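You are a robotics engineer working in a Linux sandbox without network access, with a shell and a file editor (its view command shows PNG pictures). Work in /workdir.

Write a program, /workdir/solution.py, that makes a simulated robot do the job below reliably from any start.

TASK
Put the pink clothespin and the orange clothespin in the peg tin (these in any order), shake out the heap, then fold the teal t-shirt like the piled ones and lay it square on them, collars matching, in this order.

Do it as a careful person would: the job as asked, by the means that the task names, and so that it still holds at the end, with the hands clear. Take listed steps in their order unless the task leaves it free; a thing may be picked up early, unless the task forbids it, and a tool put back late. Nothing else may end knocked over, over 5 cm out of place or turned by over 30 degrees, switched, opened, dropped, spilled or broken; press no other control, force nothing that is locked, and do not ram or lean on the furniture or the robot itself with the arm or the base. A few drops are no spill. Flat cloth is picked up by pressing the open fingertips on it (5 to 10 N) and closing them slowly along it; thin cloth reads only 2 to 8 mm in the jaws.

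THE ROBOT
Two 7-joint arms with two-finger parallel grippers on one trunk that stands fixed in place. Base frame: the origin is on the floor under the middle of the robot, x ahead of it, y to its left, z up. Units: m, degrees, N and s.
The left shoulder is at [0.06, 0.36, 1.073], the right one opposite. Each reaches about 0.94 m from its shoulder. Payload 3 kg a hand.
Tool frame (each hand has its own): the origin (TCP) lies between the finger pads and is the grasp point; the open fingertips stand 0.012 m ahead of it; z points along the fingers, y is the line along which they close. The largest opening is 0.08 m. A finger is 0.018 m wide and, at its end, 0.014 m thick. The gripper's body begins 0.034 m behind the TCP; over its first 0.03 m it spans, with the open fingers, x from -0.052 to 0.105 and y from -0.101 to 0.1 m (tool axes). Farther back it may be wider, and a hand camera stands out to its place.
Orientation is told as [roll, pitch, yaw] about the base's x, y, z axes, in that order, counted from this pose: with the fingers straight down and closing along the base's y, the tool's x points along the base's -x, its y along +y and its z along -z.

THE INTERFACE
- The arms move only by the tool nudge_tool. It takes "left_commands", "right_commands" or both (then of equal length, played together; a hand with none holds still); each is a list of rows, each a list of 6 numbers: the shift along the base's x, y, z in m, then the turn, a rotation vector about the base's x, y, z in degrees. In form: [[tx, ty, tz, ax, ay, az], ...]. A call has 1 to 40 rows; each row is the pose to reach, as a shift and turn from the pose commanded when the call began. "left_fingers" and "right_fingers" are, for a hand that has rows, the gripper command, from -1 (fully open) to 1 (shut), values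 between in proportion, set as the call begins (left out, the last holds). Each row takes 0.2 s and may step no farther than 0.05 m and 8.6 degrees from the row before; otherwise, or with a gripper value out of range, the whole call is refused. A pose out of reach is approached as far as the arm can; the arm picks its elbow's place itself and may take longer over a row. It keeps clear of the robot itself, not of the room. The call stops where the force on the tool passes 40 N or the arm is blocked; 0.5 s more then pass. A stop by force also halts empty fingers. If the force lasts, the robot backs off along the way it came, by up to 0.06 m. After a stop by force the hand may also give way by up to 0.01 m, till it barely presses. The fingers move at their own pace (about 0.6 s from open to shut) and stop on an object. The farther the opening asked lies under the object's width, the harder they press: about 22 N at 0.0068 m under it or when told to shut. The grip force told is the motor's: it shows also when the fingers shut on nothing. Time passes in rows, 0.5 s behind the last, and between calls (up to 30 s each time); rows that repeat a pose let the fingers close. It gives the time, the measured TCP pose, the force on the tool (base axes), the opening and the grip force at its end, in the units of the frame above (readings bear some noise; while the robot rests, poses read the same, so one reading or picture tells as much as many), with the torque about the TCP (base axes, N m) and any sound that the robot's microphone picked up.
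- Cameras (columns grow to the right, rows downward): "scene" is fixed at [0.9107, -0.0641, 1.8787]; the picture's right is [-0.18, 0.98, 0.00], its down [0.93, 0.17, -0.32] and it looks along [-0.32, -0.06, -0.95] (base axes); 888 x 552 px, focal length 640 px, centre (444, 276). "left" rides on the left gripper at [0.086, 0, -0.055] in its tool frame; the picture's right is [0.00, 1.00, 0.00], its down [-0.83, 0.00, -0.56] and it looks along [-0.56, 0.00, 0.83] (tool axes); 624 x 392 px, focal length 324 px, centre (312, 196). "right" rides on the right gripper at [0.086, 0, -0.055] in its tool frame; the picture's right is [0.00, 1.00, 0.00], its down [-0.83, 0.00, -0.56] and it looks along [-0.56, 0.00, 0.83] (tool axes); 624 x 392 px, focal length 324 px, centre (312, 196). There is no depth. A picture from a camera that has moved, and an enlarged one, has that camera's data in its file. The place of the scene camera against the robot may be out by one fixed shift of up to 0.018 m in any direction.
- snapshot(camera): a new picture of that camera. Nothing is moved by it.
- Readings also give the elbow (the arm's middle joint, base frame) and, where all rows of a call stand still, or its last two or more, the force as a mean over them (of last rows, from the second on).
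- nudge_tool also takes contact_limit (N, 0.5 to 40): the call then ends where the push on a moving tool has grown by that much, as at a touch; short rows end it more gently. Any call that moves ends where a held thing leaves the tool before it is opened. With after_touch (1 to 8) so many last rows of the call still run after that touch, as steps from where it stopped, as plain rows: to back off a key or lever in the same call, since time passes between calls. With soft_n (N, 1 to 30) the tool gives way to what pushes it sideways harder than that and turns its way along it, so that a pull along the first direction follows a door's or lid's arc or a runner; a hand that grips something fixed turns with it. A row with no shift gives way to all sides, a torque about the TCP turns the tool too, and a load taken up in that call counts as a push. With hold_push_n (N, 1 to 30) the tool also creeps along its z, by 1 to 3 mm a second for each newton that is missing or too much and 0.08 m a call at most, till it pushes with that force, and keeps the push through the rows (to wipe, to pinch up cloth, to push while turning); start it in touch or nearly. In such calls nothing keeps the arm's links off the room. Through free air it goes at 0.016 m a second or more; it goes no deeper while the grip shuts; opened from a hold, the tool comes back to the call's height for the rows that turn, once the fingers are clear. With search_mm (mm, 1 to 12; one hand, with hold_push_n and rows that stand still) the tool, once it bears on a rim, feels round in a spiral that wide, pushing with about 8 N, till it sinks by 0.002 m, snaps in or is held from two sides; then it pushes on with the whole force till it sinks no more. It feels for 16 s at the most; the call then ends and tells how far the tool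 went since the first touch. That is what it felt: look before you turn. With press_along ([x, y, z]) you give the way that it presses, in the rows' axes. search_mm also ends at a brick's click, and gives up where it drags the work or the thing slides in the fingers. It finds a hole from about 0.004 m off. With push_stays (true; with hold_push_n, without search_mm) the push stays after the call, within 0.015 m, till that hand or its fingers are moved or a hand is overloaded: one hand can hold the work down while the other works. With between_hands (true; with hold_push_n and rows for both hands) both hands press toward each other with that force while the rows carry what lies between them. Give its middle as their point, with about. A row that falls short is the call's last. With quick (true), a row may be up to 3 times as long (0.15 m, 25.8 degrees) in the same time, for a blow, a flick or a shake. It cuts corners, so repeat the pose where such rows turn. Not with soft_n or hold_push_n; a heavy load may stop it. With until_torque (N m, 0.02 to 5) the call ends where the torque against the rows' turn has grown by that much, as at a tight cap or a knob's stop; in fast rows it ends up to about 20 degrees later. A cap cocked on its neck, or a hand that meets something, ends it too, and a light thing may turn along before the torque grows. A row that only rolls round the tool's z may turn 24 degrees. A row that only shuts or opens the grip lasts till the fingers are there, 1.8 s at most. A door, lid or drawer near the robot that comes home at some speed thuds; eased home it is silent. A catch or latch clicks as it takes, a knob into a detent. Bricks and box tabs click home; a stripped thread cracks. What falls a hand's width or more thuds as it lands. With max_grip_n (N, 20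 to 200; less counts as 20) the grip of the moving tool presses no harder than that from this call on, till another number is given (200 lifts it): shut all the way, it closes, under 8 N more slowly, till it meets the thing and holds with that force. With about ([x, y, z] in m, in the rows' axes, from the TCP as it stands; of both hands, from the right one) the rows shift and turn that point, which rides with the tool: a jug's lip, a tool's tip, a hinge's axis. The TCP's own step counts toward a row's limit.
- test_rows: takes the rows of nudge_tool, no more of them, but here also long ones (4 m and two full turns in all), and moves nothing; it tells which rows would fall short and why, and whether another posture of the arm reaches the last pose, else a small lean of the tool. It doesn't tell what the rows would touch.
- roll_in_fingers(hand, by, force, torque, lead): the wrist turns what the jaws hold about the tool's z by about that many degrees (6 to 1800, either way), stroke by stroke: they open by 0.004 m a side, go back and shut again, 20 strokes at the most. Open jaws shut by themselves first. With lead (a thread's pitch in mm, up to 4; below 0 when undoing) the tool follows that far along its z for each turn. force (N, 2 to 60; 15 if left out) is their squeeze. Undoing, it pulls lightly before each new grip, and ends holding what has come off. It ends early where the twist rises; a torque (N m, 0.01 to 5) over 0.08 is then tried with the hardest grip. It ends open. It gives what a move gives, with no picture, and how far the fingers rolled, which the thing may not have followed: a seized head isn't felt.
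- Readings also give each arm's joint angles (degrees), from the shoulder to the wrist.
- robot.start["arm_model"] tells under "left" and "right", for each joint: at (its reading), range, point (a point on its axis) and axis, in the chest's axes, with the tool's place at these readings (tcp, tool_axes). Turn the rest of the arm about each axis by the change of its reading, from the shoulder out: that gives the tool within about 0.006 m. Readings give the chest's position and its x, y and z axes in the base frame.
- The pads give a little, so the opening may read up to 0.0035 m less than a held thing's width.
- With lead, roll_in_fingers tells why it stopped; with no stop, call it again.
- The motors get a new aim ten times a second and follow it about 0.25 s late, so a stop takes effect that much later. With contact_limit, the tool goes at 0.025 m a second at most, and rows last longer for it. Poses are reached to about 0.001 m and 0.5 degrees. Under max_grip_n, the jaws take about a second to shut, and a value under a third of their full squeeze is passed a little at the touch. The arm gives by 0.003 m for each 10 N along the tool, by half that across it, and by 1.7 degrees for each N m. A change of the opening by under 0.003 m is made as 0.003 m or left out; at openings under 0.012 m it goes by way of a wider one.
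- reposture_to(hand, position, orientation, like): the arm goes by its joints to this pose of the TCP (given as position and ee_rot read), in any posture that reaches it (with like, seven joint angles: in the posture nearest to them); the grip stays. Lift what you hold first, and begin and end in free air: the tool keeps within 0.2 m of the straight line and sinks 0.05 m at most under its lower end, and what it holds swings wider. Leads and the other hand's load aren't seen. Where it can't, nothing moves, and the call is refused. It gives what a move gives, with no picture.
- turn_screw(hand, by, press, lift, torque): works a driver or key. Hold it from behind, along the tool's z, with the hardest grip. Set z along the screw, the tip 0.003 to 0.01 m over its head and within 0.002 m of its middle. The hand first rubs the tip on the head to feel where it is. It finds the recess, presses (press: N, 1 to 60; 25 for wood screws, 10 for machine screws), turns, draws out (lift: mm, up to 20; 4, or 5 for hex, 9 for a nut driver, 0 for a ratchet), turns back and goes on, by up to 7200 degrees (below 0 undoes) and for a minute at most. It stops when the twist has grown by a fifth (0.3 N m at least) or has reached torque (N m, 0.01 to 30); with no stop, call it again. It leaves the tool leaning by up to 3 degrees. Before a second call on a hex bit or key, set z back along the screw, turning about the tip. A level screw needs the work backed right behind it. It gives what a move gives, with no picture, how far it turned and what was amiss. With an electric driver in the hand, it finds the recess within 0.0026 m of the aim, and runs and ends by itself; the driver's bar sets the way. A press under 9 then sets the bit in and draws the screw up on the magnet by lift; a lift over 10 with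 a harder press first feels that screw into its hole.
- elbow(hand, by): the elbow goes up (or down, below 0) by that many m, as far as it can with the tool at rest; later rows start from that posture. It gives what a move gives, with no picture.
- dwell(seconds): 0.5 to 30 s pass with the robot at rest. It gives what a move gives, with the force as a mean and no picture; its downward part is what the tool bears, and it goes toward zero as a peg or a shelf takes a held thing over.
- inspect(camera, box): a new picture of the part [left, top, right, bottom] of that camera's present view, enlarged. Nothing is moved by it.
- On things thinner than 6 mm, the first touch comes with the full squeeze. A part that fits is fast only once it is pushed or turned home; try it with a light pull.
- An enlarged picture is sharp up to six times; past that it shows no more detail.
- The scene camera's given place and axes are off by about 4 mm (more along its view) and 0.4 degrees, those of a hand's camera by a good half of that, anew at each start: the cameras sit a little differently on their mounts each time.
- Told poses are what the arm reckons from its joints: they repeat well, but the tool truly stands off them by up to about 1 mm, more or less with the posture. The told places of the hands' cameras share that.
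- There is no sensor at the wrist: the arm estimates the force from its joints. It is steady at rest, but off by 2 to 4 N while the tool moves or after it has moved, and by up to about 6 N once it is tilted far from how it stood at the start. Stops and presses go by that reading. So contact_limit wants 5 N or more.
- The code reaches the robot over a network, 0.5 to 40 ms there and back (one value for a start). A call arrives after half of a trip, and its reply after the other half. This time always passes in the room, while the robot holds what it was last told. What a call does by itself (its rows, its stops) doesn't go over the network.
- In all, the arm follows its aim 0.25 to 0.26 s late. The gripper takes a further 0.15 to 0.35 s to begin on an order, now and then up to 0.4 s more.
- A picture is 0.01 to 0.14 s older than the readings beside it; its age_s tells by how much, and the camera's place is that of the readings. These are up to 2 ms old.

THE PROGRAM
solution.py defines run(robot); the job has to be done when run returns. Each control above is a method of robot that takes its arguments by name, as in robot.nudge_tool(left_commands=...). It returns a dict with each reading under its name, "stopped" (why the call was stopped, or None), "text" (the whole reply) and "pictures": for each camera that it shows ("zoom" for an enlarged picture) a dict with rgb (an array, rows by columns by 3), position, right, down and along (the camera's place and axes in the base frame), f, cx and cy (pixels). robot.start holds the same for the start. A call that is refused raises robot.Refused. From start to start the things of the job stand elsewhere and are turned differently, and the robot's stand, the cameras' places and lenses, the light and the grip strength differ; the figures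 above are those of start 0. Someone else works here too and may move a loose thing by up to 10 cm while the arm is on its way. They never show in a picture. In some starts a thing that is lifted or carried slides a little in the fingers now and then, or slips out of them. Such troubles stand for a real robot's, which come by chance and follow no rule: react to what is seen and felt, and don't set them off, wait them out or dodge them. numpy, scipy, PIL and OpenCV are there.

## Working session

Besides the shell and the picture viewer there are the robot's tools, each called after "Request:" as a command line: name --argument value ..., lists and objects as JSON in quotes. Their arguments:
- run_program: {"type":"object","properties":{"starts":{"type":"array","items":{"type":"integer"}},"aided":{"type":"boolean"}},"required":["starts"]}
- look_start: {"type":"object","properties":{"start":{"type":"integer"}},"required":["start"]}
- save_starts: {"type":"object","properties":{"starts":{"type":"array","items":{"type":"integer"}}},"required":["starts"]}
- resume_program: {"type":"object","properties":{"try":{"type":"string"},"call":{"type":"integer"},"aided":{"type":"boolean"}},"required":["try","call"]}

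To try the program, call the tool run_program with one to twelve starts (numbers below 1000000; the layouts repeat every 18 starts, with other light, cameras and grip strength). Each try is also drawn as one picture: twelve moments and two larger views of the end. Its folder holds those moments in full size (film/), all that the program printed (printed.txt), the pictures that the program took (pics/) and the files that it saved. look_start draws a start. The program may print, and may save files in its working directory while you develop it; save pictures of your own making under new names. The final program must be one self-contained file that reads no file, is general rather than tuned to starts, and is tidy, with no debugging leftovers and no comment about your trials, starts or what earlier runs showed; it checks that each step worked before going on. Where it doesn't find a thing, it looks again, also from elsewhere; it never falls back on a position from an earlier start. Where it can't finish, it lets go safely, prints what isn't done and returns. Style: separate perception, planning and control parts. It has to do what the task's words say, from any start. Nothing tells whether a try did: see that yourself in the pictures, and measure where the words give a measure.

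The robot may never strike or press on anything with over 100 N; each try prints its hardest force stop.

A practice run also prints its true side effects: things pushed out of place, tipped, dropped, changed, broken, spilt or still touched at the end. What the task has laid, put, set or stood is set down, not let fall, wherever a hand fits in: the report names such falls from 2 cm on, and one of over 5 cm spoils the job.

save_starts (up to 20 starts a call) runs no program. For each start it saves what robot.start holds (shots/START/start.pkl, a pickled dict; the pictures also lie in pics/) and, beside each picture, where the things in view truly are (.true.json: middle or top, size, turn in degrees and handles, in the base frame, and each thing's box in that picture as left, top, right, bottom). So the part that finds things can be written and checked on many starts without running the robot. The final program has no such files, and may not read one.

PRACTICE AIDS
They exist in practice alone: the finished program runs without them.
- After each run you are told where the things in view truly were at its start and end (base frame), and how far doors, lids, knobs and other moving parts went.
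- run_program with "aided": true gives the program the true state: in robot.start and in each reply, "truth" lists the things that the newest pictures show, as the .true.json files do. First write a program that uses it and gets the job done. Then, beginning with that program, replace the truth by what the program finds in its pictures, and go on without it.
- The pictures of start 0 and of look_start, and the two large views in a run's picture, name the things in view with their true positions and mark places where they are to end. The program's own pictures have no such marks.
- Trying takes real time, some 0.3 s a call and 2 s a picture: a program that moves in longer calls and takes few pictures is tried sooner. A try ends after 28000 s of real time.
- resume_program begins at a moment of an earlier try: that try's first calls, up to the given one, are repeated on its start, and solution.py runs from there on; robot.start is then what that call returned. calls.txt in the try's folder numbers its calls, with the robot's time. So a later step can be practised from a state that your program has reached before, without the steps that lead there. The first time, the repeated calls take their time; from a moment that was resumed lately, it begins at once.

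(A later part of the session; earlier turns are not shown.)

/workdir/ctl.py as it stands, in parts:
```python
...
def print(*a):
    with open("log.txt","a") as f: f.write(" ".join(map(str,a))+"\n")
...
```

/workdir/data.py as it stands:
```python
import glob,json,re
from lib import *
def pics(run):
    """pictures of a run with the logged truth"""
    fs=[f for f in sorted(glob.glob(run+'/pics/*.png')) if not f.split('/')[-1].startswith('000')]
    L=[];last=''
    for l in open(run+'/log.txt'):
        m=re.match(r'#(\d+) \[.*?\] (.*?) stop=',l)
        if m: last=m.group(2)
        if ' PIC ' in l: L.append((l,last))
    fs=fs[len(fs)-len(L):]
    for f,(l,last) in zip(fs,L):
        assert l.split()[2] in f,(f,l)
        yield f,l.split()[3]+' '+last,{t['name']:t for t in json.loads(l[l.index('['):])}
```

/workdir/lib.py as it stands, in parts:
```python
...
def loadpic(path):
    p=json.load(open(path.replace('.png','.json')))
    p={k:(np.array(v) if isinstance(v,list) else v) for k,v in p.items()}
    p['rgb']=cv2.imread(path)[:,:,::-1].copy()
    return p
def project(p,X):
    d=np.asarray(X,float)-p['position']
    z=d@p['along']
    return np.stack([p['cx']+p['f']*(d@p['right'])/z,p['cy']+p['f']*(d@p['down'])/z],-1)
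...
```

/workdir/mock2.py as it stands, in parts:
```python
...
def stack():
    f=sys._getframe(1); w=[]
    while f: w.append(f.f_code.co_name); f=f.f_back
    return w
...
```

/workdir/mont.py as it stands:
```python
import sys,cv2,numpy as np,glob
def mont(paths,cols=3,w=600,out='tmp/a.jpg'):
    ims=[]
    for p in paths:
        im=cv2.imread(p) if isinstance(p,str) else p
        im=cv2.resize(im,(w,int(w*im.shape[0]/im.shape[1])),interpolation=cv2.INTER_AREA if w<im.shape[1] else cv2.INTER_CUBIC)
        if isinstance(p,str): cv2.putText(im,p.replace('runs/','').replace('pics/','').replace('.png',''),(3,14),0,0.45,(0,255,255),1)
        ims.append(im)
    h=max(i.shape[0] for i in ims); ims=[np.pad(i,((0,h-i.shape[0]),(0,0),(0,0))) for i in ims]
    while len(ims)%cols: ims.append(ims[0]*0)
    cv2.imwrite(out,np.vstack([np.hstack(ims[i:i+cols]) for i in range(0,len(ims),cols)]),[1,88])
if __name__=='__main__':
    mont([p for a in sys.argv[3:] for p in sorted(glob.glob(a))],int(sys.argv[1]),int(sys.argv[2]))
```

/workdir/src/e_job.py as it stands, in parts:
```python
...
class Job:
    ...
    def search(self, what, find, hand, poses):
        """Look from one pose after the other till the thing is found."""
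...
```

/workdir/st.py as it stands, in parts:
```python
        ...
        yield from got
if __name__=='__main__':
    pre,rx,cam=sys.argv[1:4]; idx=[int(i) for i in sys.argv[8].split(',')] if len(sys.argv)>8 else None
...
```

View /workdir/tmp/b.jpg

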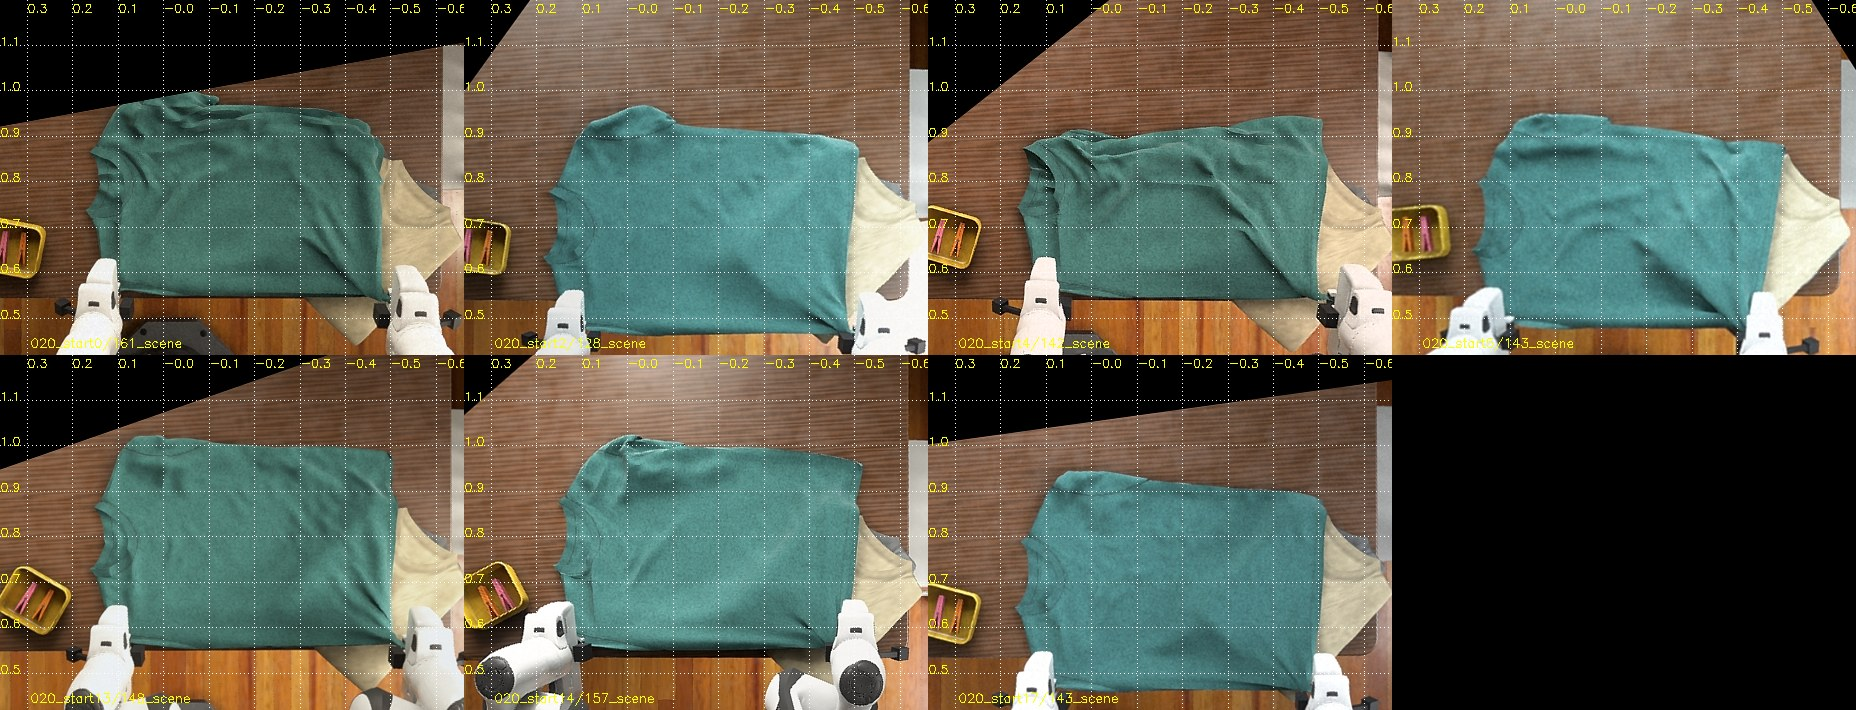

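View /workdir/tmp/a.jpg

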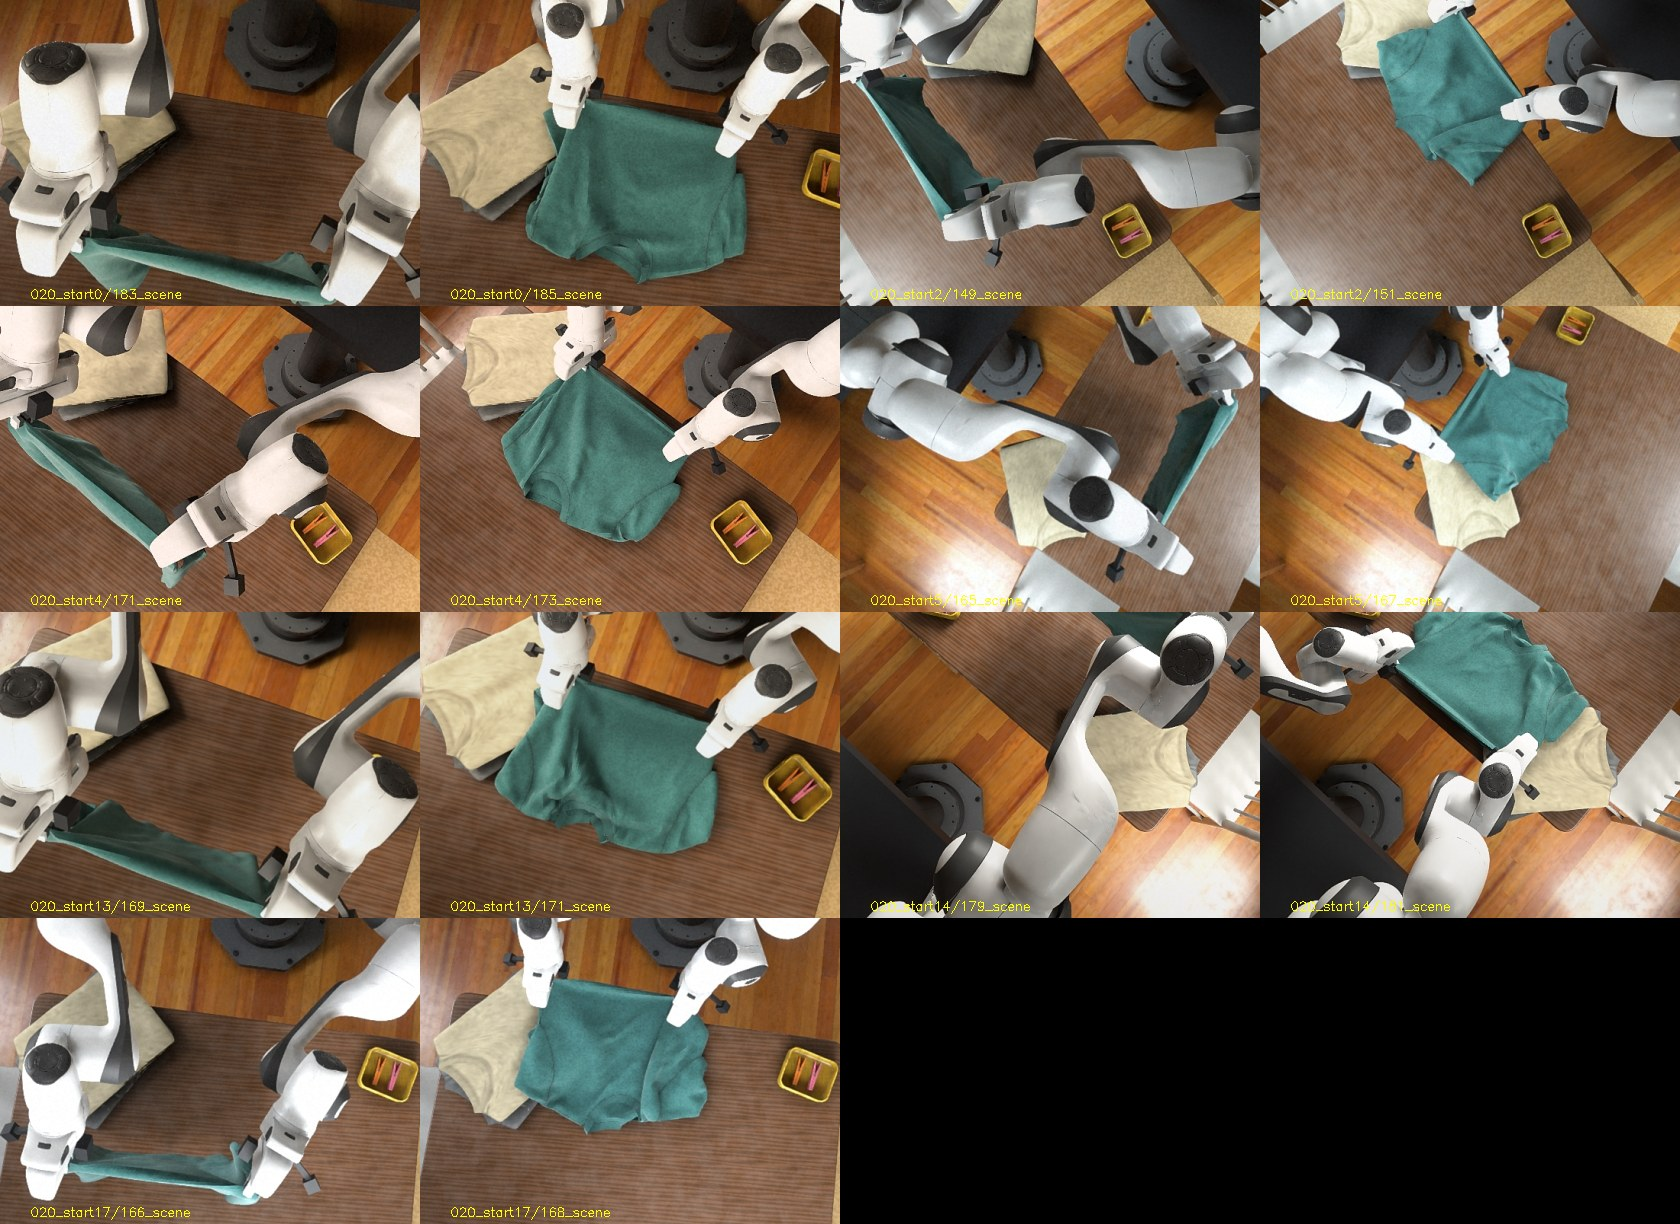

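```bash
cd /workdir && python st.py '020_*' fold_in_half scene 0.757 0.42,1.02,-0.5,0.26 0.0017 4 -1; cp tmp/a.jpg tmp/b.jpg;  python st.py '020_*' 'look_from.*lay_on_pile' right 0.795 0.42,0.98,-0.72,-0.16 0.0012 3 0
```

```text
(no output)
```

View /workdir/tmp/b.jpg

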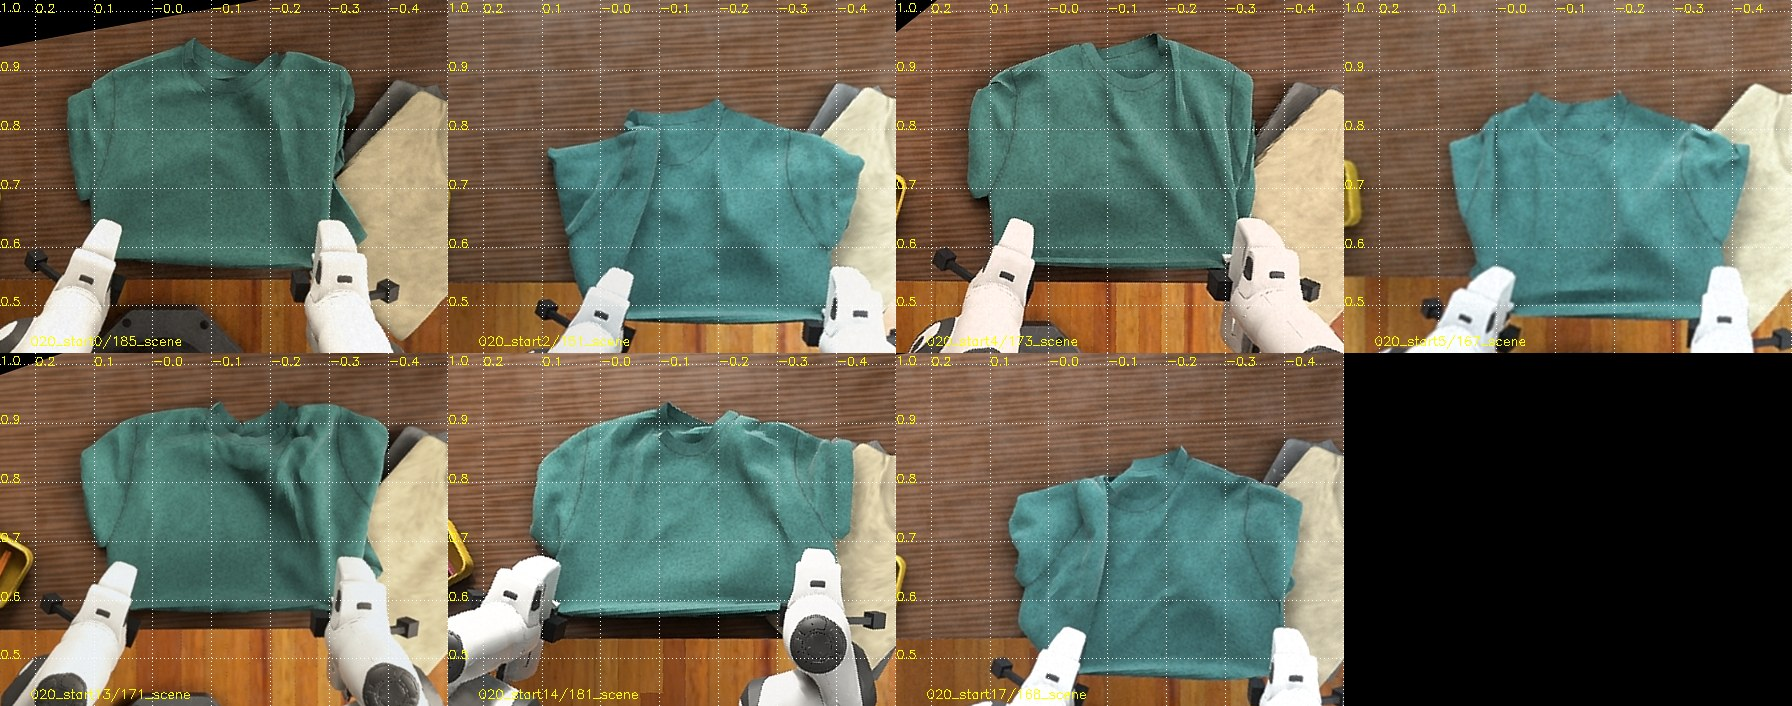

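View /workdir/tmp/a.jpg

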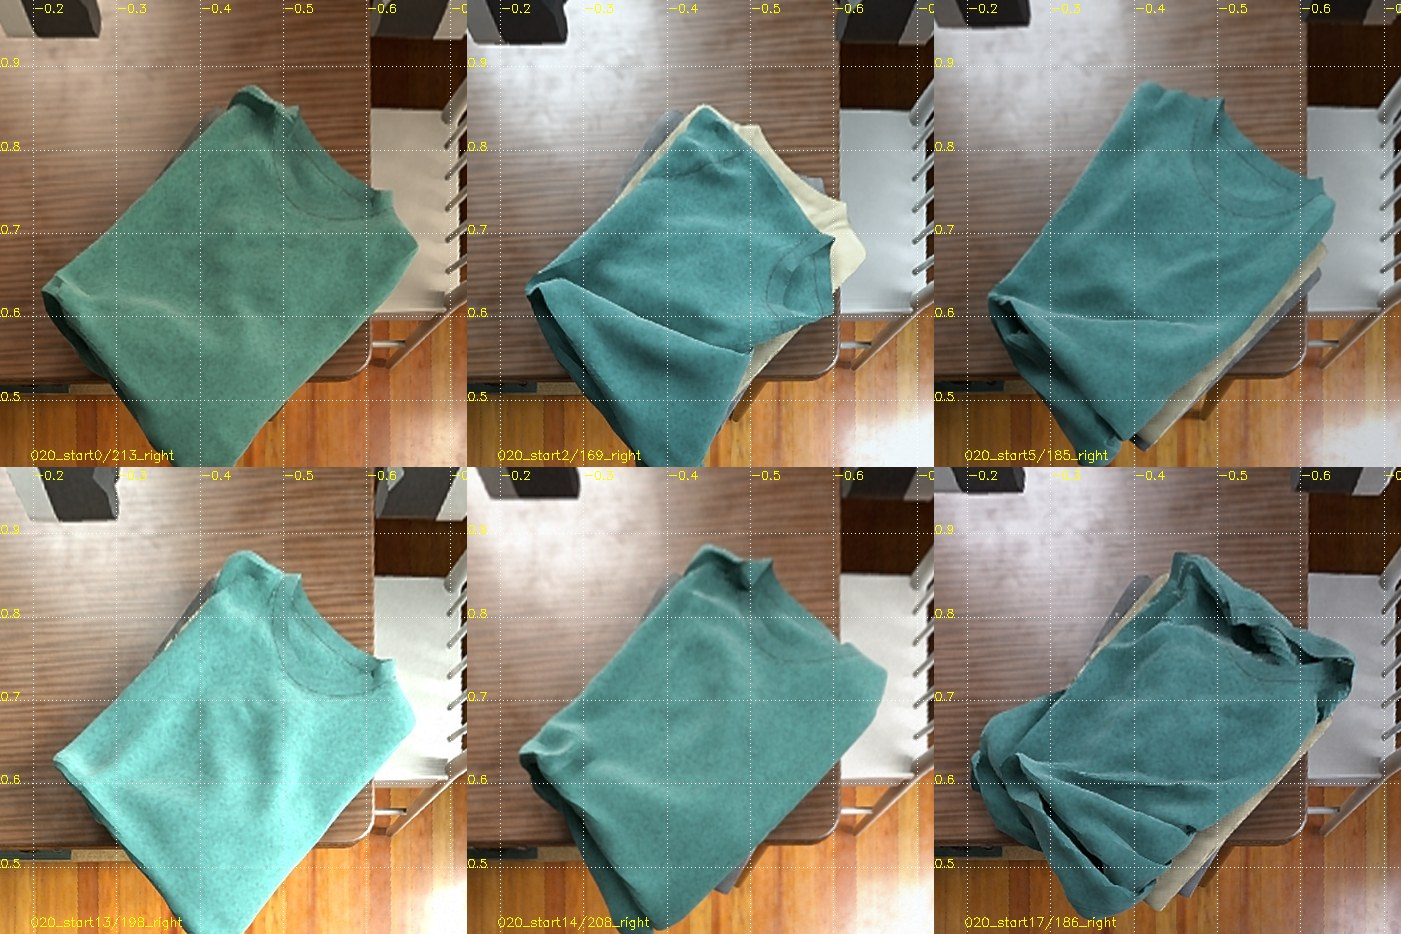

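```bash
cd /workdir && python st.py '020_*' 'look_from.*run' right 0.795 0.42,1.05,-0.72,-0.12 0.0014 3 -1; for n in 1 3 8 14; do grep -B3 -A2 "passed its limit" runs/020_start$n/log.txt | head -6 | cut -c1-220; done; grep -A2 "pick_pin" runs/020_start9/log.txt | grep -v "     r " | sed -n 14,40p | cut -c1-200
```

```text
     l [0.5511, 0.26, 1.0204] [0.4, -0.3, 0.0] F [0.1, -0.9, -0.3] gap 0.0258 q [14.3, -4.5, -2.6, 131.9, -0.8, 52.4, 12.2]
     r [0.5501, -0.4494, 1.0502] [0.0, -0.1, 0.0] F [-1.1, 0.1, -0.4] gap 0.0323 q [33.3, -9.7, -42.4, 130.0, -7.8, 57.3, -4.5]
#79 PIC left look:573 [{"name": "pink clothespin", "centre": [0.627, 0.273, 0.762], "yaw": -90.0}, {"name": "peg tin inside", "top": [0.631, 0.297, 0.754], "yaw": -87.0}, {"name": "orange clothespin", "centre": [0.629, 0
#80 [100.5s rt230] slide_pile:730 bring_pile:739 stop=stopped in row 17 (left hand): the force on the tool passed its limit at 40 N (the readings are from after the stop); the commanded pose is now the measured one
     l [0.5921, -0.2369, 0.7693] [16.4, -14.5, -88.2] F [0.0, 0.2, 2.7] gap 0.0034 q [40.2, 62.7, 10.4, 73.2, -27.0, 24.9, -20.2]
     r [0.63, -0.5875, 0.7703] [-0.1, -18.5, 94.2] F [0.7, 2.0, 3.7] gap 0.0251 q [-0.6, 46.8, -27.6, 100.5, 45.9, 55.6, -149.2]
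     l [0.5506, 0.2605, 1.0204] [0.0, -0.1, -0.2] F [-0.4, 0.8, -1.0] gap 0.0255 q [8.8, -4.6, 2.7, 132.0, 0.2, 52.5, 11.1]
     r [0.5495, -0.45, 1.0499] [0.1, 0.0, -0.3] F [0.4, -0.6, -0.4] gap 0.0315 q [26.4, -8.8, -35.8, 130.0, -6.0, 57.3, -5.5]
#73 PIC left look:573 [{"name": "pink clothespin", "centre": [0.662, 0.299, 0.762], "yaw": -69.0}, {"name": "peg tin inside", "top": [0.659, 0.318, 0.754], "yaw": -68.0}, {"name": "orange clothespin", "centre": [0.647, 0
#74 [91.6s rt198] slide_pile:730 bring_pile:739 stop=stopped in row 17 (left hand): the force on the tool passed its limit at 40 N (the readings are from after the stop); the commanded pose is now the measured one
     l [0.6085, -0.229, 0.7687] [16.1, -14.3, -90.5] F [0.5, -0.4, 0.6] gap 0.0042 q [36.6, 64.2, 13.8, 71.2, -28.5, 26.2, -24.4]
     r [0.63, -0.575, 0.7702] [0.2, -18.3, 91.3] F [-0.6, 1.8, -0.7] gap 0.0247 q [-2.1, 44.7, -24.0, 102.8, 44.1, 52.5, -145.0]
     l [0.5491, 0.2604, 1.0194] [-0.3, 0.1, -0.2] F [-0.7, -1.6, 0.3] gap 0.0257 q [2.9, -4.7, 8.5, 132.1, 1.3, 52.6, 10.3]
     r [0.55, -0.4469, 1.0501] [-0.2, -0.1, -0.1] F [-0.9, 0.4, 0.4] gap 0.0321 q [26.7, -8.9, -35.8, 130.2, -6.3, 57.1, -5.1]
#79 PIC left look:573 [{"name": "pink clothespin", "centre": [0.684, 0.338, 0.762], "yaw": -122.0}, {"name": "peg tin inside", "top": [0.678, 0.317, 0.754], "yaw": -120.0}, {"name": "orange clothespin", "centre": [0.668,
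#80 [105.1s rt239] slide_pile:730 bring_pile:739 stop=stopped in row 17 (left hand): the force on the tool passed its limit at 40 N (the readings are from after the stop); the commanded pose is now the measured one
     l [0.592, -0.2261, 0.7695] [15.5, -14.6, -89.6] F [-3.9, 0.0, 3.6] gap 0.0126 q [34.7, 62.3, 16.4, 75.5, -33.6, 25.3, -19.5]
     r [0.6213, -0.5753, 0.7711] [0.1, -18.8, 92.6] F [0.3, 1.2, 1.4] gap 0.0253 q [-1.5, 44.1, -25.0, 104.2, 44.8, 53.0, -147.3]
#112 [148.1s rt655] press:515 pinch:755 stop=None
     l [0.6391, 0.1701, 1.4014] [-8.7, -69.7, -9.4] F [2.1, 0.3, -1.2] gap 0.0046 q [-1.5, -16.8, 19.6, 118.6, 23.4, 7.8, -15.2]
     r [0.6009, 0.0071, 0.7616] [0.1, 0.0, 90.2] F [2.7, -0.8, 8.0] gap 0.0551 q [27.2, 45.2, 7.3, 100.7, -8.9, 34.8, -50.5]
#113 [149.0s rt663] pinch:756 take_tail:798 stop=stopped in row 1 (right hand): the force on the tool passed its limit at 40 N (the readings are from after the stop); the commanded pose is now the measured one
     l [0.6391, 0.17, 1.4013] [-8.7, -69.7, -9.3] F [0.9, -0.8, -1.2] gap 0.0046 q [-1.5, -16.8, 19.6, 118.6, 23.4, 7.8, -15.2]
     r [0.5996, 0.0073, 0.762] [-0.1, -0.2, 90.3] F [2.0, 0.5, -0.2] gap 0.0089 q [27.2, 44.9, 7.4, 101.2, -8.9, 34.3, -50.5]
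     l [0.5977, 0.1463, 0.8696] [0.1, 0.0, 0.8] F [-0.6, 1.7, 0.3] gap 0.0283 q [22.9, 22.0, -1.2, 121.4, 0.7, 36.7, 22.0]
--
#26 [31.1s rt64] pick_pin:672 put_pins_in_tin:645 stop=None
     l [0.5992, 0.1461, 0.805] [0.0, 0.0, 1.2] F [0.5, 0.5, 0.3] gap 0.0283 q [24.2, 30.2, -2.4, 120.0, 2.4, 29.8, 21.3]
#27 [33.2s rt66] pick_pin:673 put_pins_in_tin:645 stop=None
     l [0.5986, 0.1466, 0.7652] [0.0, 0.0, 1.3] F [0.7, 1.0, 1.1] gap 0.0283 q [23.9, 35.5, -2.0, 118.8, 2.6, 25.7, 21.1]
#28 [34.5s rt69] pick_pin:677 put_pins_in_tin:645 stop=None
     l [0.5986, 0.1465, 0.7652] [0.0, 0.0, 1.3] F [0.8, 0.9, 1.1] gap 0.0 q [23.9, 35.5, -2.0, 118.8, 2.6, 25.7, 21.1]
#29 [36.0s rt70] pick_pin:681 put_pins_in_tin:645 stop=None
     l [0.5986, 0.1465, 0.7652] [0.0, 0.0, 1.3] F [0.7, 1.1, 0.9] gap 0.028 q [23.9, 35.5, -2.0, 118.8, 2.6, 25.7, 21.1]
--
#34 [42.4s rt80] pick_pin:663 put_pins_in_tin:645 stop=None
     l [0.6699, 0.2015, 0.87] [0.0, 0.1, 5.5] F [1.2, 2.0, 0.1] gap 0.028 q [19.2, 29.1, -4.9, 109.3, 3.7, 41.8, 17.6]
--
#36 [43.5s rt83] pick_pin:672 put_pins_in_tin:645 stop=None
     l [0.6718, 0.203, 0.8057] [-0.1, 0.0, 6.0] F [1.3, 0.3, -0.2] gap 0.028 q [18.5, 36.5, -4.2, 108.3, 4.5, 35.3, 17.4]
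#37 [44.8s rt85] pick_pin:673 put_pins_in_tin:645 stop=stopped in row 1 (left hand): the force on the tool changed by as much as was asked; the commanded pose now lies on the row's line, as far along 
     l [0.6716, 0.2029, 0.7965] [0.0, -0.1, 6.0] F [1.6, 1.6, 1.5] gap 0.028 q [18.5, 37.6, -4.2, 108.0, 4.5, 34.5, 17.5]
#38 [46.1s rt88] pick_pin:677 put_pins_in_tin:645 stop=None
     l [0.6715, 0.2028, 0.7965] [0.0, -0.1, 6.0] F [1.0, 1.0, 0.8] gap 0.0 q [18.5, 37.6, -4.2, 108.0, 4.5, 34.5, 17.5]
#39 [47.5s rt91] pick_pin:681 put_pins_in_tin:645 stop=None
     l [0.6715, 0.2028, 0.7966] [0.0, -0.1, 6.0] F [0.8, 0.9, 0.9] gap 0.028 q [18.5, 37.6, -4.2, 108.0, 4.5, 34.5, 17.5]
--
#44 [53.3s rt110] pick_pin:663 put_pins_in_tin:645 stop=None
     l [0.6724, 0.2016, 0.8693] [-0.1, 0.2, 5.1] F [0.8, 0.7, -0.4] gap 0.028 q [18.5, 29.6, -4.2, 108.6, 3.3, 42.1, 17.5]
--
#46 [54.3s rt115] pick_pin:672 put_pins_in_tin:645 stop=None
```

View /workdir/tmp/a.jpg

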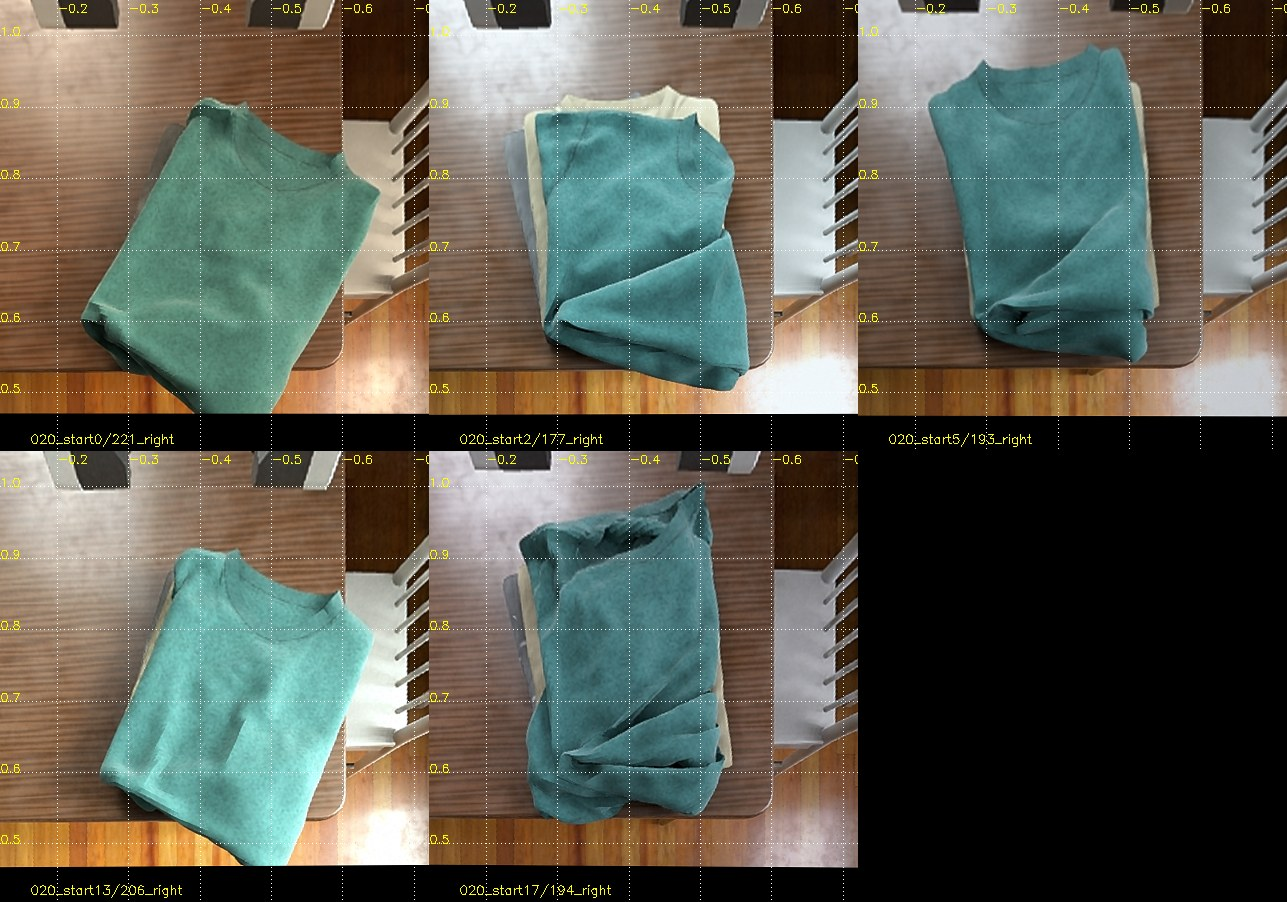

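```bash
cd /workdir && for n in 7 0 13 17; do echo == $n; grep -A2 -E "slide_pile" runs/020_start$n/log.txt | grep -v "^--" | awk '/^#/{printf "\n%s %s %s ", $1,$4,$6} /^ /{sub(/ gap.*/,""); gsub(/ +/," "); printf "%s", $0}' | cut -c1-230 | grep -v ":73[4]" | head -$([ $n = 7 ] && echo 7 || echo 12); done; grep -h "PIC right" runs/020_start{0,13,7}/log.txt | grep -o '"name": "folded[^}]*' | cut -c1-120 | uniq | tail -22
```

```text
== 7

#68 slide_pile:730 stop=None  l [0.5907, -0.2428, 0.7706] [16.4, -14.8, -89.1] F [-1.7, -0.8, -0.5] r [0.6216, -0.5609, 0.7707] [0.1, -17.8, 93.2] F [-0.1, 1.1, 0.2]
#69 slide_pile:731 stop=None  l [0.5945, -0.2534, 0.7715] [16.3, -14.4, -88.9] F [-1.6, 14.3, 3.9] r [0.6191, -0.5533, 0.7725] [0.0, -17.2, 92.4] F [0.4, -14.7, 1.0]
#70 slide_pile:732 stop=None  l [0.6646, -0.2328, 0.7741] [16.4, -14.3, -137.0] F [8.1, 12.4, -0.4] r [0.4521, -0.4419, 0.771] [-0.3, -17.7, 44.4] F [-10.3, -11.7, 1.4]
#74 slide_pile:730 stop=None  l [0.6537, -0.2196, 0.7704] [16.5, -14.9, -128.3] F [-1.7, -0.8, -0.2] r [0.4748, -0.4846, 0.7704] [-0.2, -18.0, 54.0] F [-0.7, 0.1, 0.2]
#75 slide_pile:731 stop=None  l [0.6501, -0.2275, 0.7728] [16.7, -14.5, -128.1] F [6.9, 10.7, 3.7] r [0.4809, -0.4757, 0.7708] [-0.3, -17.6, 53.3] F [-9.2, -11.2, 1.3]
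#76 slide_pile:732 stop=None  l [0.661, -0.2286, 0.7743] [16.6, -14.7, -136.8] F [8.0, 8.8, 5.2] r [0.4566, -0.4454, 0.7701] [-0.1, -17.4, 44.5] F [-8.9, -11.4, -0.2]
== 0

#89 slide_pile:730 stop=None  l [0.5933, -0.2477, 0.7713] [16.3, -15.2, -88.9] F [1.8, 2.6, 0.5] r [0.6266, -0.5668, 0.7715] [-0.2, -18.1, 94.0] F [1.0, 0.5, 0.2]
#90 slide_pile:731 stop=None  l [0.5972, -0.2584, 0.7713] [16.3, -14.8, -88.7] F [1.5, 15.7, 4.9] r [0.625, -0.5572, 0.7732] [-0.3, -17.6, 93.3] F [2.0, -12.5, 0.2]
#91 slide_pile:732 stop=None  l [0.6561, -0.2427, 0.7716] [16.5, -14.9, -136.5] F [6.4, 5.4, 1.1] r [0.4577, -0.434, 0.7715] [-0.6, -18.2, 44.7] F [-4.2, -5.1, 1.6]
#95 slide_pile:730 stop=None  l [0.6511, -0.2257, 0.7699] [16.4, -14.8, -132.7] F [2.8, 2.3, 1.1] r [0.4595, -0.4722, 0.7709] [0.3, -17.9, 50.6] F [0.0, 0.3, -0.4]
#96 slide_pile:731 stop=None  l [0.6478, -0.2309, 0.772] [16.3, -14.7, -132.2] F [10.4, 11.8, 2.1] r [0.4649, -0.4664, 0.7715] [0.2, -17.5, 49.9] F [-6.6, -11.9, 1.6]
#97 slide_pile:732 stop=None  l [0.6595, -0.2292, 0.7739] [16.1, -14.5, -136.9] F [9.4, 14.0, 4.0] r [0.4588, -0.4474, 0.7714] [0.2, -17.1, 44.8] F [-7.0, -15.6, 2.8]
#184 slide_pile:730 stop=None  l [0.6698, -0.2228, 0.7706] [16.3, -14.9, -137.1] F [3.0, 0.6, 0.2] r [0.4545, -0.4596, 0.7713] [0.0, -17.9, 44.9] F [1.6, -1.5, 0.3]
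#185 slide_pile:731 stop=None  l [0.6629, -0.2319, 0.7736] [16.5, -14.5, -137.0] F [10.6, 6.9, 2.6] r [0.4632, -0.4518, 0.7716] [-0.1, -17.6, 44.3] F [-7.6, -11.1, 1.4]
#186 slide_pile:732 stop=stopped  l [0.6392, -0.2417, 0.7737] [16.4, -14.4, -120.0] F [3.1, 1.7, -0.6] r [0.5124, -0.5088, 0.7746] [0.2, -17.8, 61.1] F [0.9, 0.5, 1.7]
== 13

#80 slide_pile:730 stop=None  l [0.5932, -0.2527, 0.7704] [16.3, -14.7, -88.4] F [-1.8, 1.6, -1.5] r [0.6274, -0.5714, 0.7699] [-0.4, -18.1, 94.2] F [2.5, -0.4, 0.0]
#81 slide_pile:731 stop=None  l [0.5977, -0.263, 0.771] [16.3, -14.4, -88.2] F [-2.3, 15.3, 3.2] r [0.6253, -0.563, 0.7725] [-0.5, -17.5, 93.4] F [6.4, -12.4, -1.2]
#82 slide_pile:732 stop=None  l [0.6579, -0.2412, 0.7724] [16.6, -14.4, -136.6] F [3.3, 5.4, 1.2] r [0.4567, -0.4358, 0.7709] [-0.4, -18.3, 44.9] F [-1.5, -6.1, 0.8]
#86 slide_pile:730 stop=None  l [0.6469, -0.2281, 0.7689] [16.2, -15.1, -132.6] F [-2.1, 0.1, -1.1] r [0.4554, -0.4764, 0.7708] [0.3, -17.8, 50.3] F [2.4, -2.4, -1.0]
#87 slide_pile:731 stop=None  l [0.6441, -0.2343, 0.7712] [16.4, -14.7, -132.4] F [6.8, 14.3, 2.0] r [0.4611, -0.4705, 0.7709] [0.2, -17.3, 49.4] F [-6.7, -14.1, 0.2]
#88 slide_pile:732 stop=None  l [0.6603, -0.2287, 0.7735] [16.4, -14.7, -137.3] F [7.6, 12.1, 3.2] r [0.4572, -0.4477, 0.7703] [0.2, -17.0, 44.8] F [-7.2, -12.8, -1.5]
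#170 slide_pile:730 stop=None  l [0.6598, -0.2251, 0.7705] [16.6, -14.7, -134.7] F [-1.5, 0.4, -0.9] r [0.4555, -0.4709, 0.7705] [-0.2, -17.8, 47.9] F [2.7, -0.9, -4.0]
#171 slide_pile:731 stop=None  l [0.6547, -0.2325, 0.7724] [16.6, -14.3, -134.3] F [7.9, 13.1, 0.7] r [0.4634, -0.462, 0.7707] [-0.2, -17.3, 47.4] F [-9.2, -12.9, -0.9]
#172 slide_pile:732 stop=stopped  l [0.6244, -0.2468, 0.7704] [16.5, -14.1, -112.9] F [-0.8, 2.5, -2.3] r [0.5314, -0.5295, 0.7734] [-0.1, -17.4, 68.5] F [2.4, -1.4, -1.2]
== 17

#80 slide_pile:730 stop=None  l [0.6002, -0.251, 0.7711] [16.4, -14.7, -88.7] F [0.3, 0.3, 1.6] r [0.6319, -0.5691, 0.7706] [0.1, -18.1, 93.7] F [1.1, -1.2, -0.5]
#81 slide_pile:731 stop=None  l [0.6048, -0.2608, 0.7729] [16.4, -14.3, -88.6] F [-2.6, 12.8, 4.5] r [0.6307, -0.5612, 0.773] [0.0, -17.6, 92.7] F [3.0, -14.3, -0.1]
#82 slide_pile:732 stop=None  l [0.657, -0.2414, 0.7731] [16.5, -14.8, -137.0] F [1.7, 1.9, 2.7] r [0.4571, -0.4366, 0.7717] [0.0, -18.4, 45.1] F [-1.2, -5.8, 1.8]
#160 slide_pile:730 stop=None  l [0.6562, -0.2219, 0.77] [16.4, -14.8, -133.1] F [2.1, -0.9, 1.3] r [0.4531, -0.4717, 0.7738] [0.3, -17.7, 49.2] F [-1.7, -2.7, 3.2]
#161 slide_pile:731 stop=None  l [0.6518, -0.2294, 0.7709] [16.5, -14.5, -132.7] F [8.8, 7.5, 1.1] r [0.4599, -0.464, 0.774] [0.2, -17.4, 49.0] F [-10.8, -11.4, 3.1]
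#162 slide_pile:732 stop=None  l [0.5992, -0.2599, 0.7695] [16.5, -14.5, -88.0] F [1.1, 17.1, 5.0] r [0.6344, -0.5586, 0.7758] [-0.2, -17.4, 93.4] F [-1.1, -18.2, 3.1]
"name": "folded beige t-shirt", "centre": [0.67, -0.445, 0.779], "yaw": -132.0
"name": "folded grey t-shirt", "centre": [0.689, -0.444, 0.759], "yaw": -123.0
"name": "folded beige t-shirt", "centre": [0.673, -0.445, 0.779], "yaw": -133.0
"name": "folded grey t-shirt", "centre": [0.693, -0.439, 0.759], "yaw": -128.0
"name": "folded beige t-shirt", "centre": [0.673, -0.445, 0.779], "yaw": -133.0
"name": "folded grey t-shirt", "centre": [0.693, -0.439, 0.759], "yaw": -128.0
"name": "folded beige t-shirt", "centre": [0.672, -0.445, 0.779], "yaw": -133.0
"name": "folded grey t-shirt", "centre": [0.693, -0.439, 0.759], "yaw": -128.0
"name": "folded beige t-shirt", "centre": [0.762, -0.393, 0.779], "yaw": -88.0
"name": "folded grey t-shirt", "centre": [0.769, -0.4, 0.759], "yaw": -91.0
"name": "folded beige t-shirt", "centre": [0.762, -0.393, 0.779], "yaw": -88.0
"name": "folded grey t-shirt", "centre": [0.769, -0.4, 0.759], "yaw": -91.0
"name": "folded beige t-shirt", "centre": [0.762, -0.393, 0.779], "yaw": -88.0
"name": "folded grey t-shirt", "centre": [0.769, -0.4, 0.759], "yaw": -91.0
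"name": "folded beige t-shirt", "centre": [0.762, -0.393, 0.779], "yaw": -88.0
"name": "folded grey t-shirt", "centre": [0.769, -0.4, 0.759], "yaw": -91.0
"name": "folded beige t-shirt", "centre": [0.69, -0.442, 0.779], "yaw": -127.0
"name": "folded grey t-shirt", "centre": [0.683, -0.438, 0.759], "yaw": -130.0
"name": "folded beige t-shirt", "centre": [0.694, -0.444, 0.779], "yaw": -128.0
"name": "folded grey t-shirt", "centre": [0.687, -0.44, 0.759], "yaw": -130.0
"name": "folded beige t-shirt", "centre": [0.697, -0.444, 0.779], "yaw": -127.0
"name": "folded grey t-shirt", "centre": [0.69, -0.44, 0.759], "yaw": -129.0
```

```bash
cd /workdir && cat lib.py | head -60; grep -h "passed its limit\|stop=stopped" runs/020_start{0,13,14}/log.txt | grep -v "changed by as much" | cut -c1-250; python - <<'E'
import json,glob
for f in glob.glob('shots/0/pics/*scene*.true.json')+glob.glob('shots/0/*.true.json'):
    d=json.load(open(f)); 
    for t in (d if isinstance(d,list) else d.get('things',d)):
        if 'folded' in t['name'] or 'teal' in t['name']: print(t)
    break
E
```

```text
import numpy as np, cv2, json, pickle
def loadpic(path):
    p=json.load(open(path.replace('.png','.json')))
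    p={k:(np.array(v) if isinstance(v,list) else v) for k,v in p.items()}
    p['rgb']=cv2.imread(path)[:,:,::-1].copy()
    return p
def project(p,X):
    d=np.asarray(X,float)-p['position']
    z=d@p['along']
    return np.stack([p['cx']+p['f']*(d@p['right'])/z,p['cy']+p['f']*(d@p['down'])/z],-1)
def ortho(p,z=0.75,x=(0.4,1.45),y=(-0.75,0.6),res=0.002):
    # top view: up = +x, left = +y
    xs=np.arange(x[1],x[0],-res); ys=np.arange(y[1],y[0],-res)
    X,Y=np.meshgrid(xs,ys,indexing='ij')
    uv=project(p,np.stack([X,Y,np.full_like(X,z)],-1)).astype(np.float32)-0.5
    return cv2.remap(p['rgb'],uv[...,0],uv[...,1],cv2.INTER_CUBIC)
def grid(im,x=(0.4,1.45),y=(-0.75,0.6),res=0.002,step=0.1):
    im=np.ascontiguousarray(im)
    for v in np.arange(np.ceil(x[0]/step)*step,x[1],step):
        r=int((x[1]-v)/res); im[min(r,im.shape[0]-1),::4]=255; cv2.putText(im,f'{v:.1f}',(0,r),0,0.4,(255,255,0),1)
    for v in np.arange(np.ceil(y[0]/step)*step,y[1],step):
        c=int((y[1]-v)/res); im[::4,min(c,im.shape[1]-1)]=255; cv2.putText(im,f'{v:.1f}',(c,12),0,0.4,(255,255,0),1)
    return im
def save(path,rgb): cv2.imwrite(path,np.ascontiguousarray(rgb[:,:,::-1]))
#186 [292.5s rt2834] slide_pile:732 run:932 stop=stopped in row 6 (right hand): the force on the tool passed its limit at 40 N (the readings are from after the stop); the commanded pose is now the measured one
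#172 [282.9s rt2853] slide_pile:732 run:932 stop=stopped in row 7 (right hand): the force on the tool passed its limit at 40 N (the readings are from after the stop); the commanded pose is now the measured one
#52 [60.3s rt199] pass_pin_over:711 put_pins_in_tin:643 stop=stopped in row 7 (right hand): the held thing left the tool; the commanded pose is now the measured one
#113 [149.0s rt663] pinch:756 take_tail:798 stop=stopped in row 1 (right hand): the force on the tool passed its limit at 40 N (the readings are from after the stop); the commanded pose is now the measured one
#180 [276.8s rt2788] slide_pile:730 run:932 stop=stopped in row 15 (left hand): the force on the tool passed its limit at 40 N (the readings are from after the stop); the commanded pose is now the measured one
<run_path>.Trouble: a move was stopped (stopped in row 15 (left hand): the force on the tool passed its limit at 40 N (the readings are from after the stop); the commanded pose is now the measured one)
{'name': 'teal t-shirt', 'centre': [0.724, 0.005, 0.791], 'corners': [[0.789, 0.09, 0.808], [0.624, 0.069, 0.758], [0.649, -0.124, 0.759], [0.827, -0.066, 0.759]], 'top_z': 0.881, 'own_corners': [[0.629, -0.008, 0.759], [0.732, 0.027, 0.751], [0.638, -0.102, 0.758], [0.649, 0.069, 0.751]], 'lies_open': 0.12, 'neck': [0.83, -0.029, 0.754], 'box': [437, 333, 571, 457]}
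{'name': 'folded beige t-shirt', 'centre': [0.765, -0.399, 0.779], 'size': [0.286, 0.372, 0.02], 'yaw': -87.0, 'tilt': 0, 'foot_top_z': [0.77, 0.789], 'box': [172, 266, 366, 486]}
```

```bash
cd /workdir && cat > fin.py <<'E'
"""final state in the pile's frame: fin.py runglob caller_regex cam idx"""
import sys,glob,re
from data import pics
from lib import *
from mont import mont
def frame_ortho(p,c,ang,z,res=0.001,A=0.26,B=0.22):
    a=np.arange(A,-A,-res); b=np.arange(B,-B,-res); X,Y=np.meshgrid(a,b,indexing='ij'); t=np.radians(ang)
    P=np.stack([c[0]+X*np.cos(t)-Y*np.sin(t),c[1]+X*np.sin(t)+Y*np.cos(t),np.full_like(X,z)],-1)
    uv=project(p,P).astype(np.float32)-0.5
    im=cv2.remap(p['rgb'],uv[...,0],uv[...,1],cv2.INTER_CUBIC)[:,:,::-1].copy()
    for m,col in((0,(0,255,255)),(0.025,(0,0,255)),(-0.025,(0,0,255))):
        o=im.copy(); cv2.rectangle(o,(int((B-0.143-m)/res),int((A-0.186-m)/res)),(int((B+0.143+m)/res),int((A+0.186+m)/res)),col,1); im=cv2.addWeighted(im,0.45,o,0.55,0)
    return im
if __name__=='__main__':
    ims=[]; idx=[int(i) for i in sys.argv[4].split(',')]; res=float(sys.argv[5]) if len(sys.argv)>5 else 0.0012
    for run in sorted(glob.glob('runs/'+sys.argv[1]),key=lambda r:(r.split('_')[0],int(re.findall(r'\d+',r)[-1]))):
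        b=None; got=[]
        for f,c,t in pics(run):
            b=t.get('folded beige t-shirt',b)
            if re.search(sys.argv[2],c) and sys.argv[3] in f: got.append((f,b))
        for i in idx:
            if -len(got)<=i<len(got):
                f,b=got[i]; im=frame_ortho(loadpic(f),b['centre'],b['yaw']+90,0.797,res)
                cv2.putText(im,f.replace('runs/','').replace('pics/','')[:-4],(3,12),0,0.42,(0,255,255),1); ims.append(im)
    mont(ims,min(len(ims),int(sys.argv[6]) if len(sys.argv)>6 else 4),ims[0].shape[1])
E
python fin.py '020_start[01]*' 'look_from.*lay_on_pile' right 0 0.001 4; cp tmp/a.jpg tmp/b.jpg; python st.py '020_start[01]*' 'lay_on_pile' scene raw 100,100,560,552 400 4 0,1,2; python mont.py 3 600 'runs/020_start13/film/*1[01]*' >/dev/null 2>&1; ls runs/020_start13/film; python st.py '020_start[01]*' 'lay_on_pile' scene raw 60,100,520,552 380 4 0,1
```

```text
00_0s.png
01_23s.png
02_40s.png
03_63s.png
04_81s.png
05_107s.png
06_129s.png
07_167s.png
08_185s.png
09_227s.png
10_258s.png
11_287s.png
```

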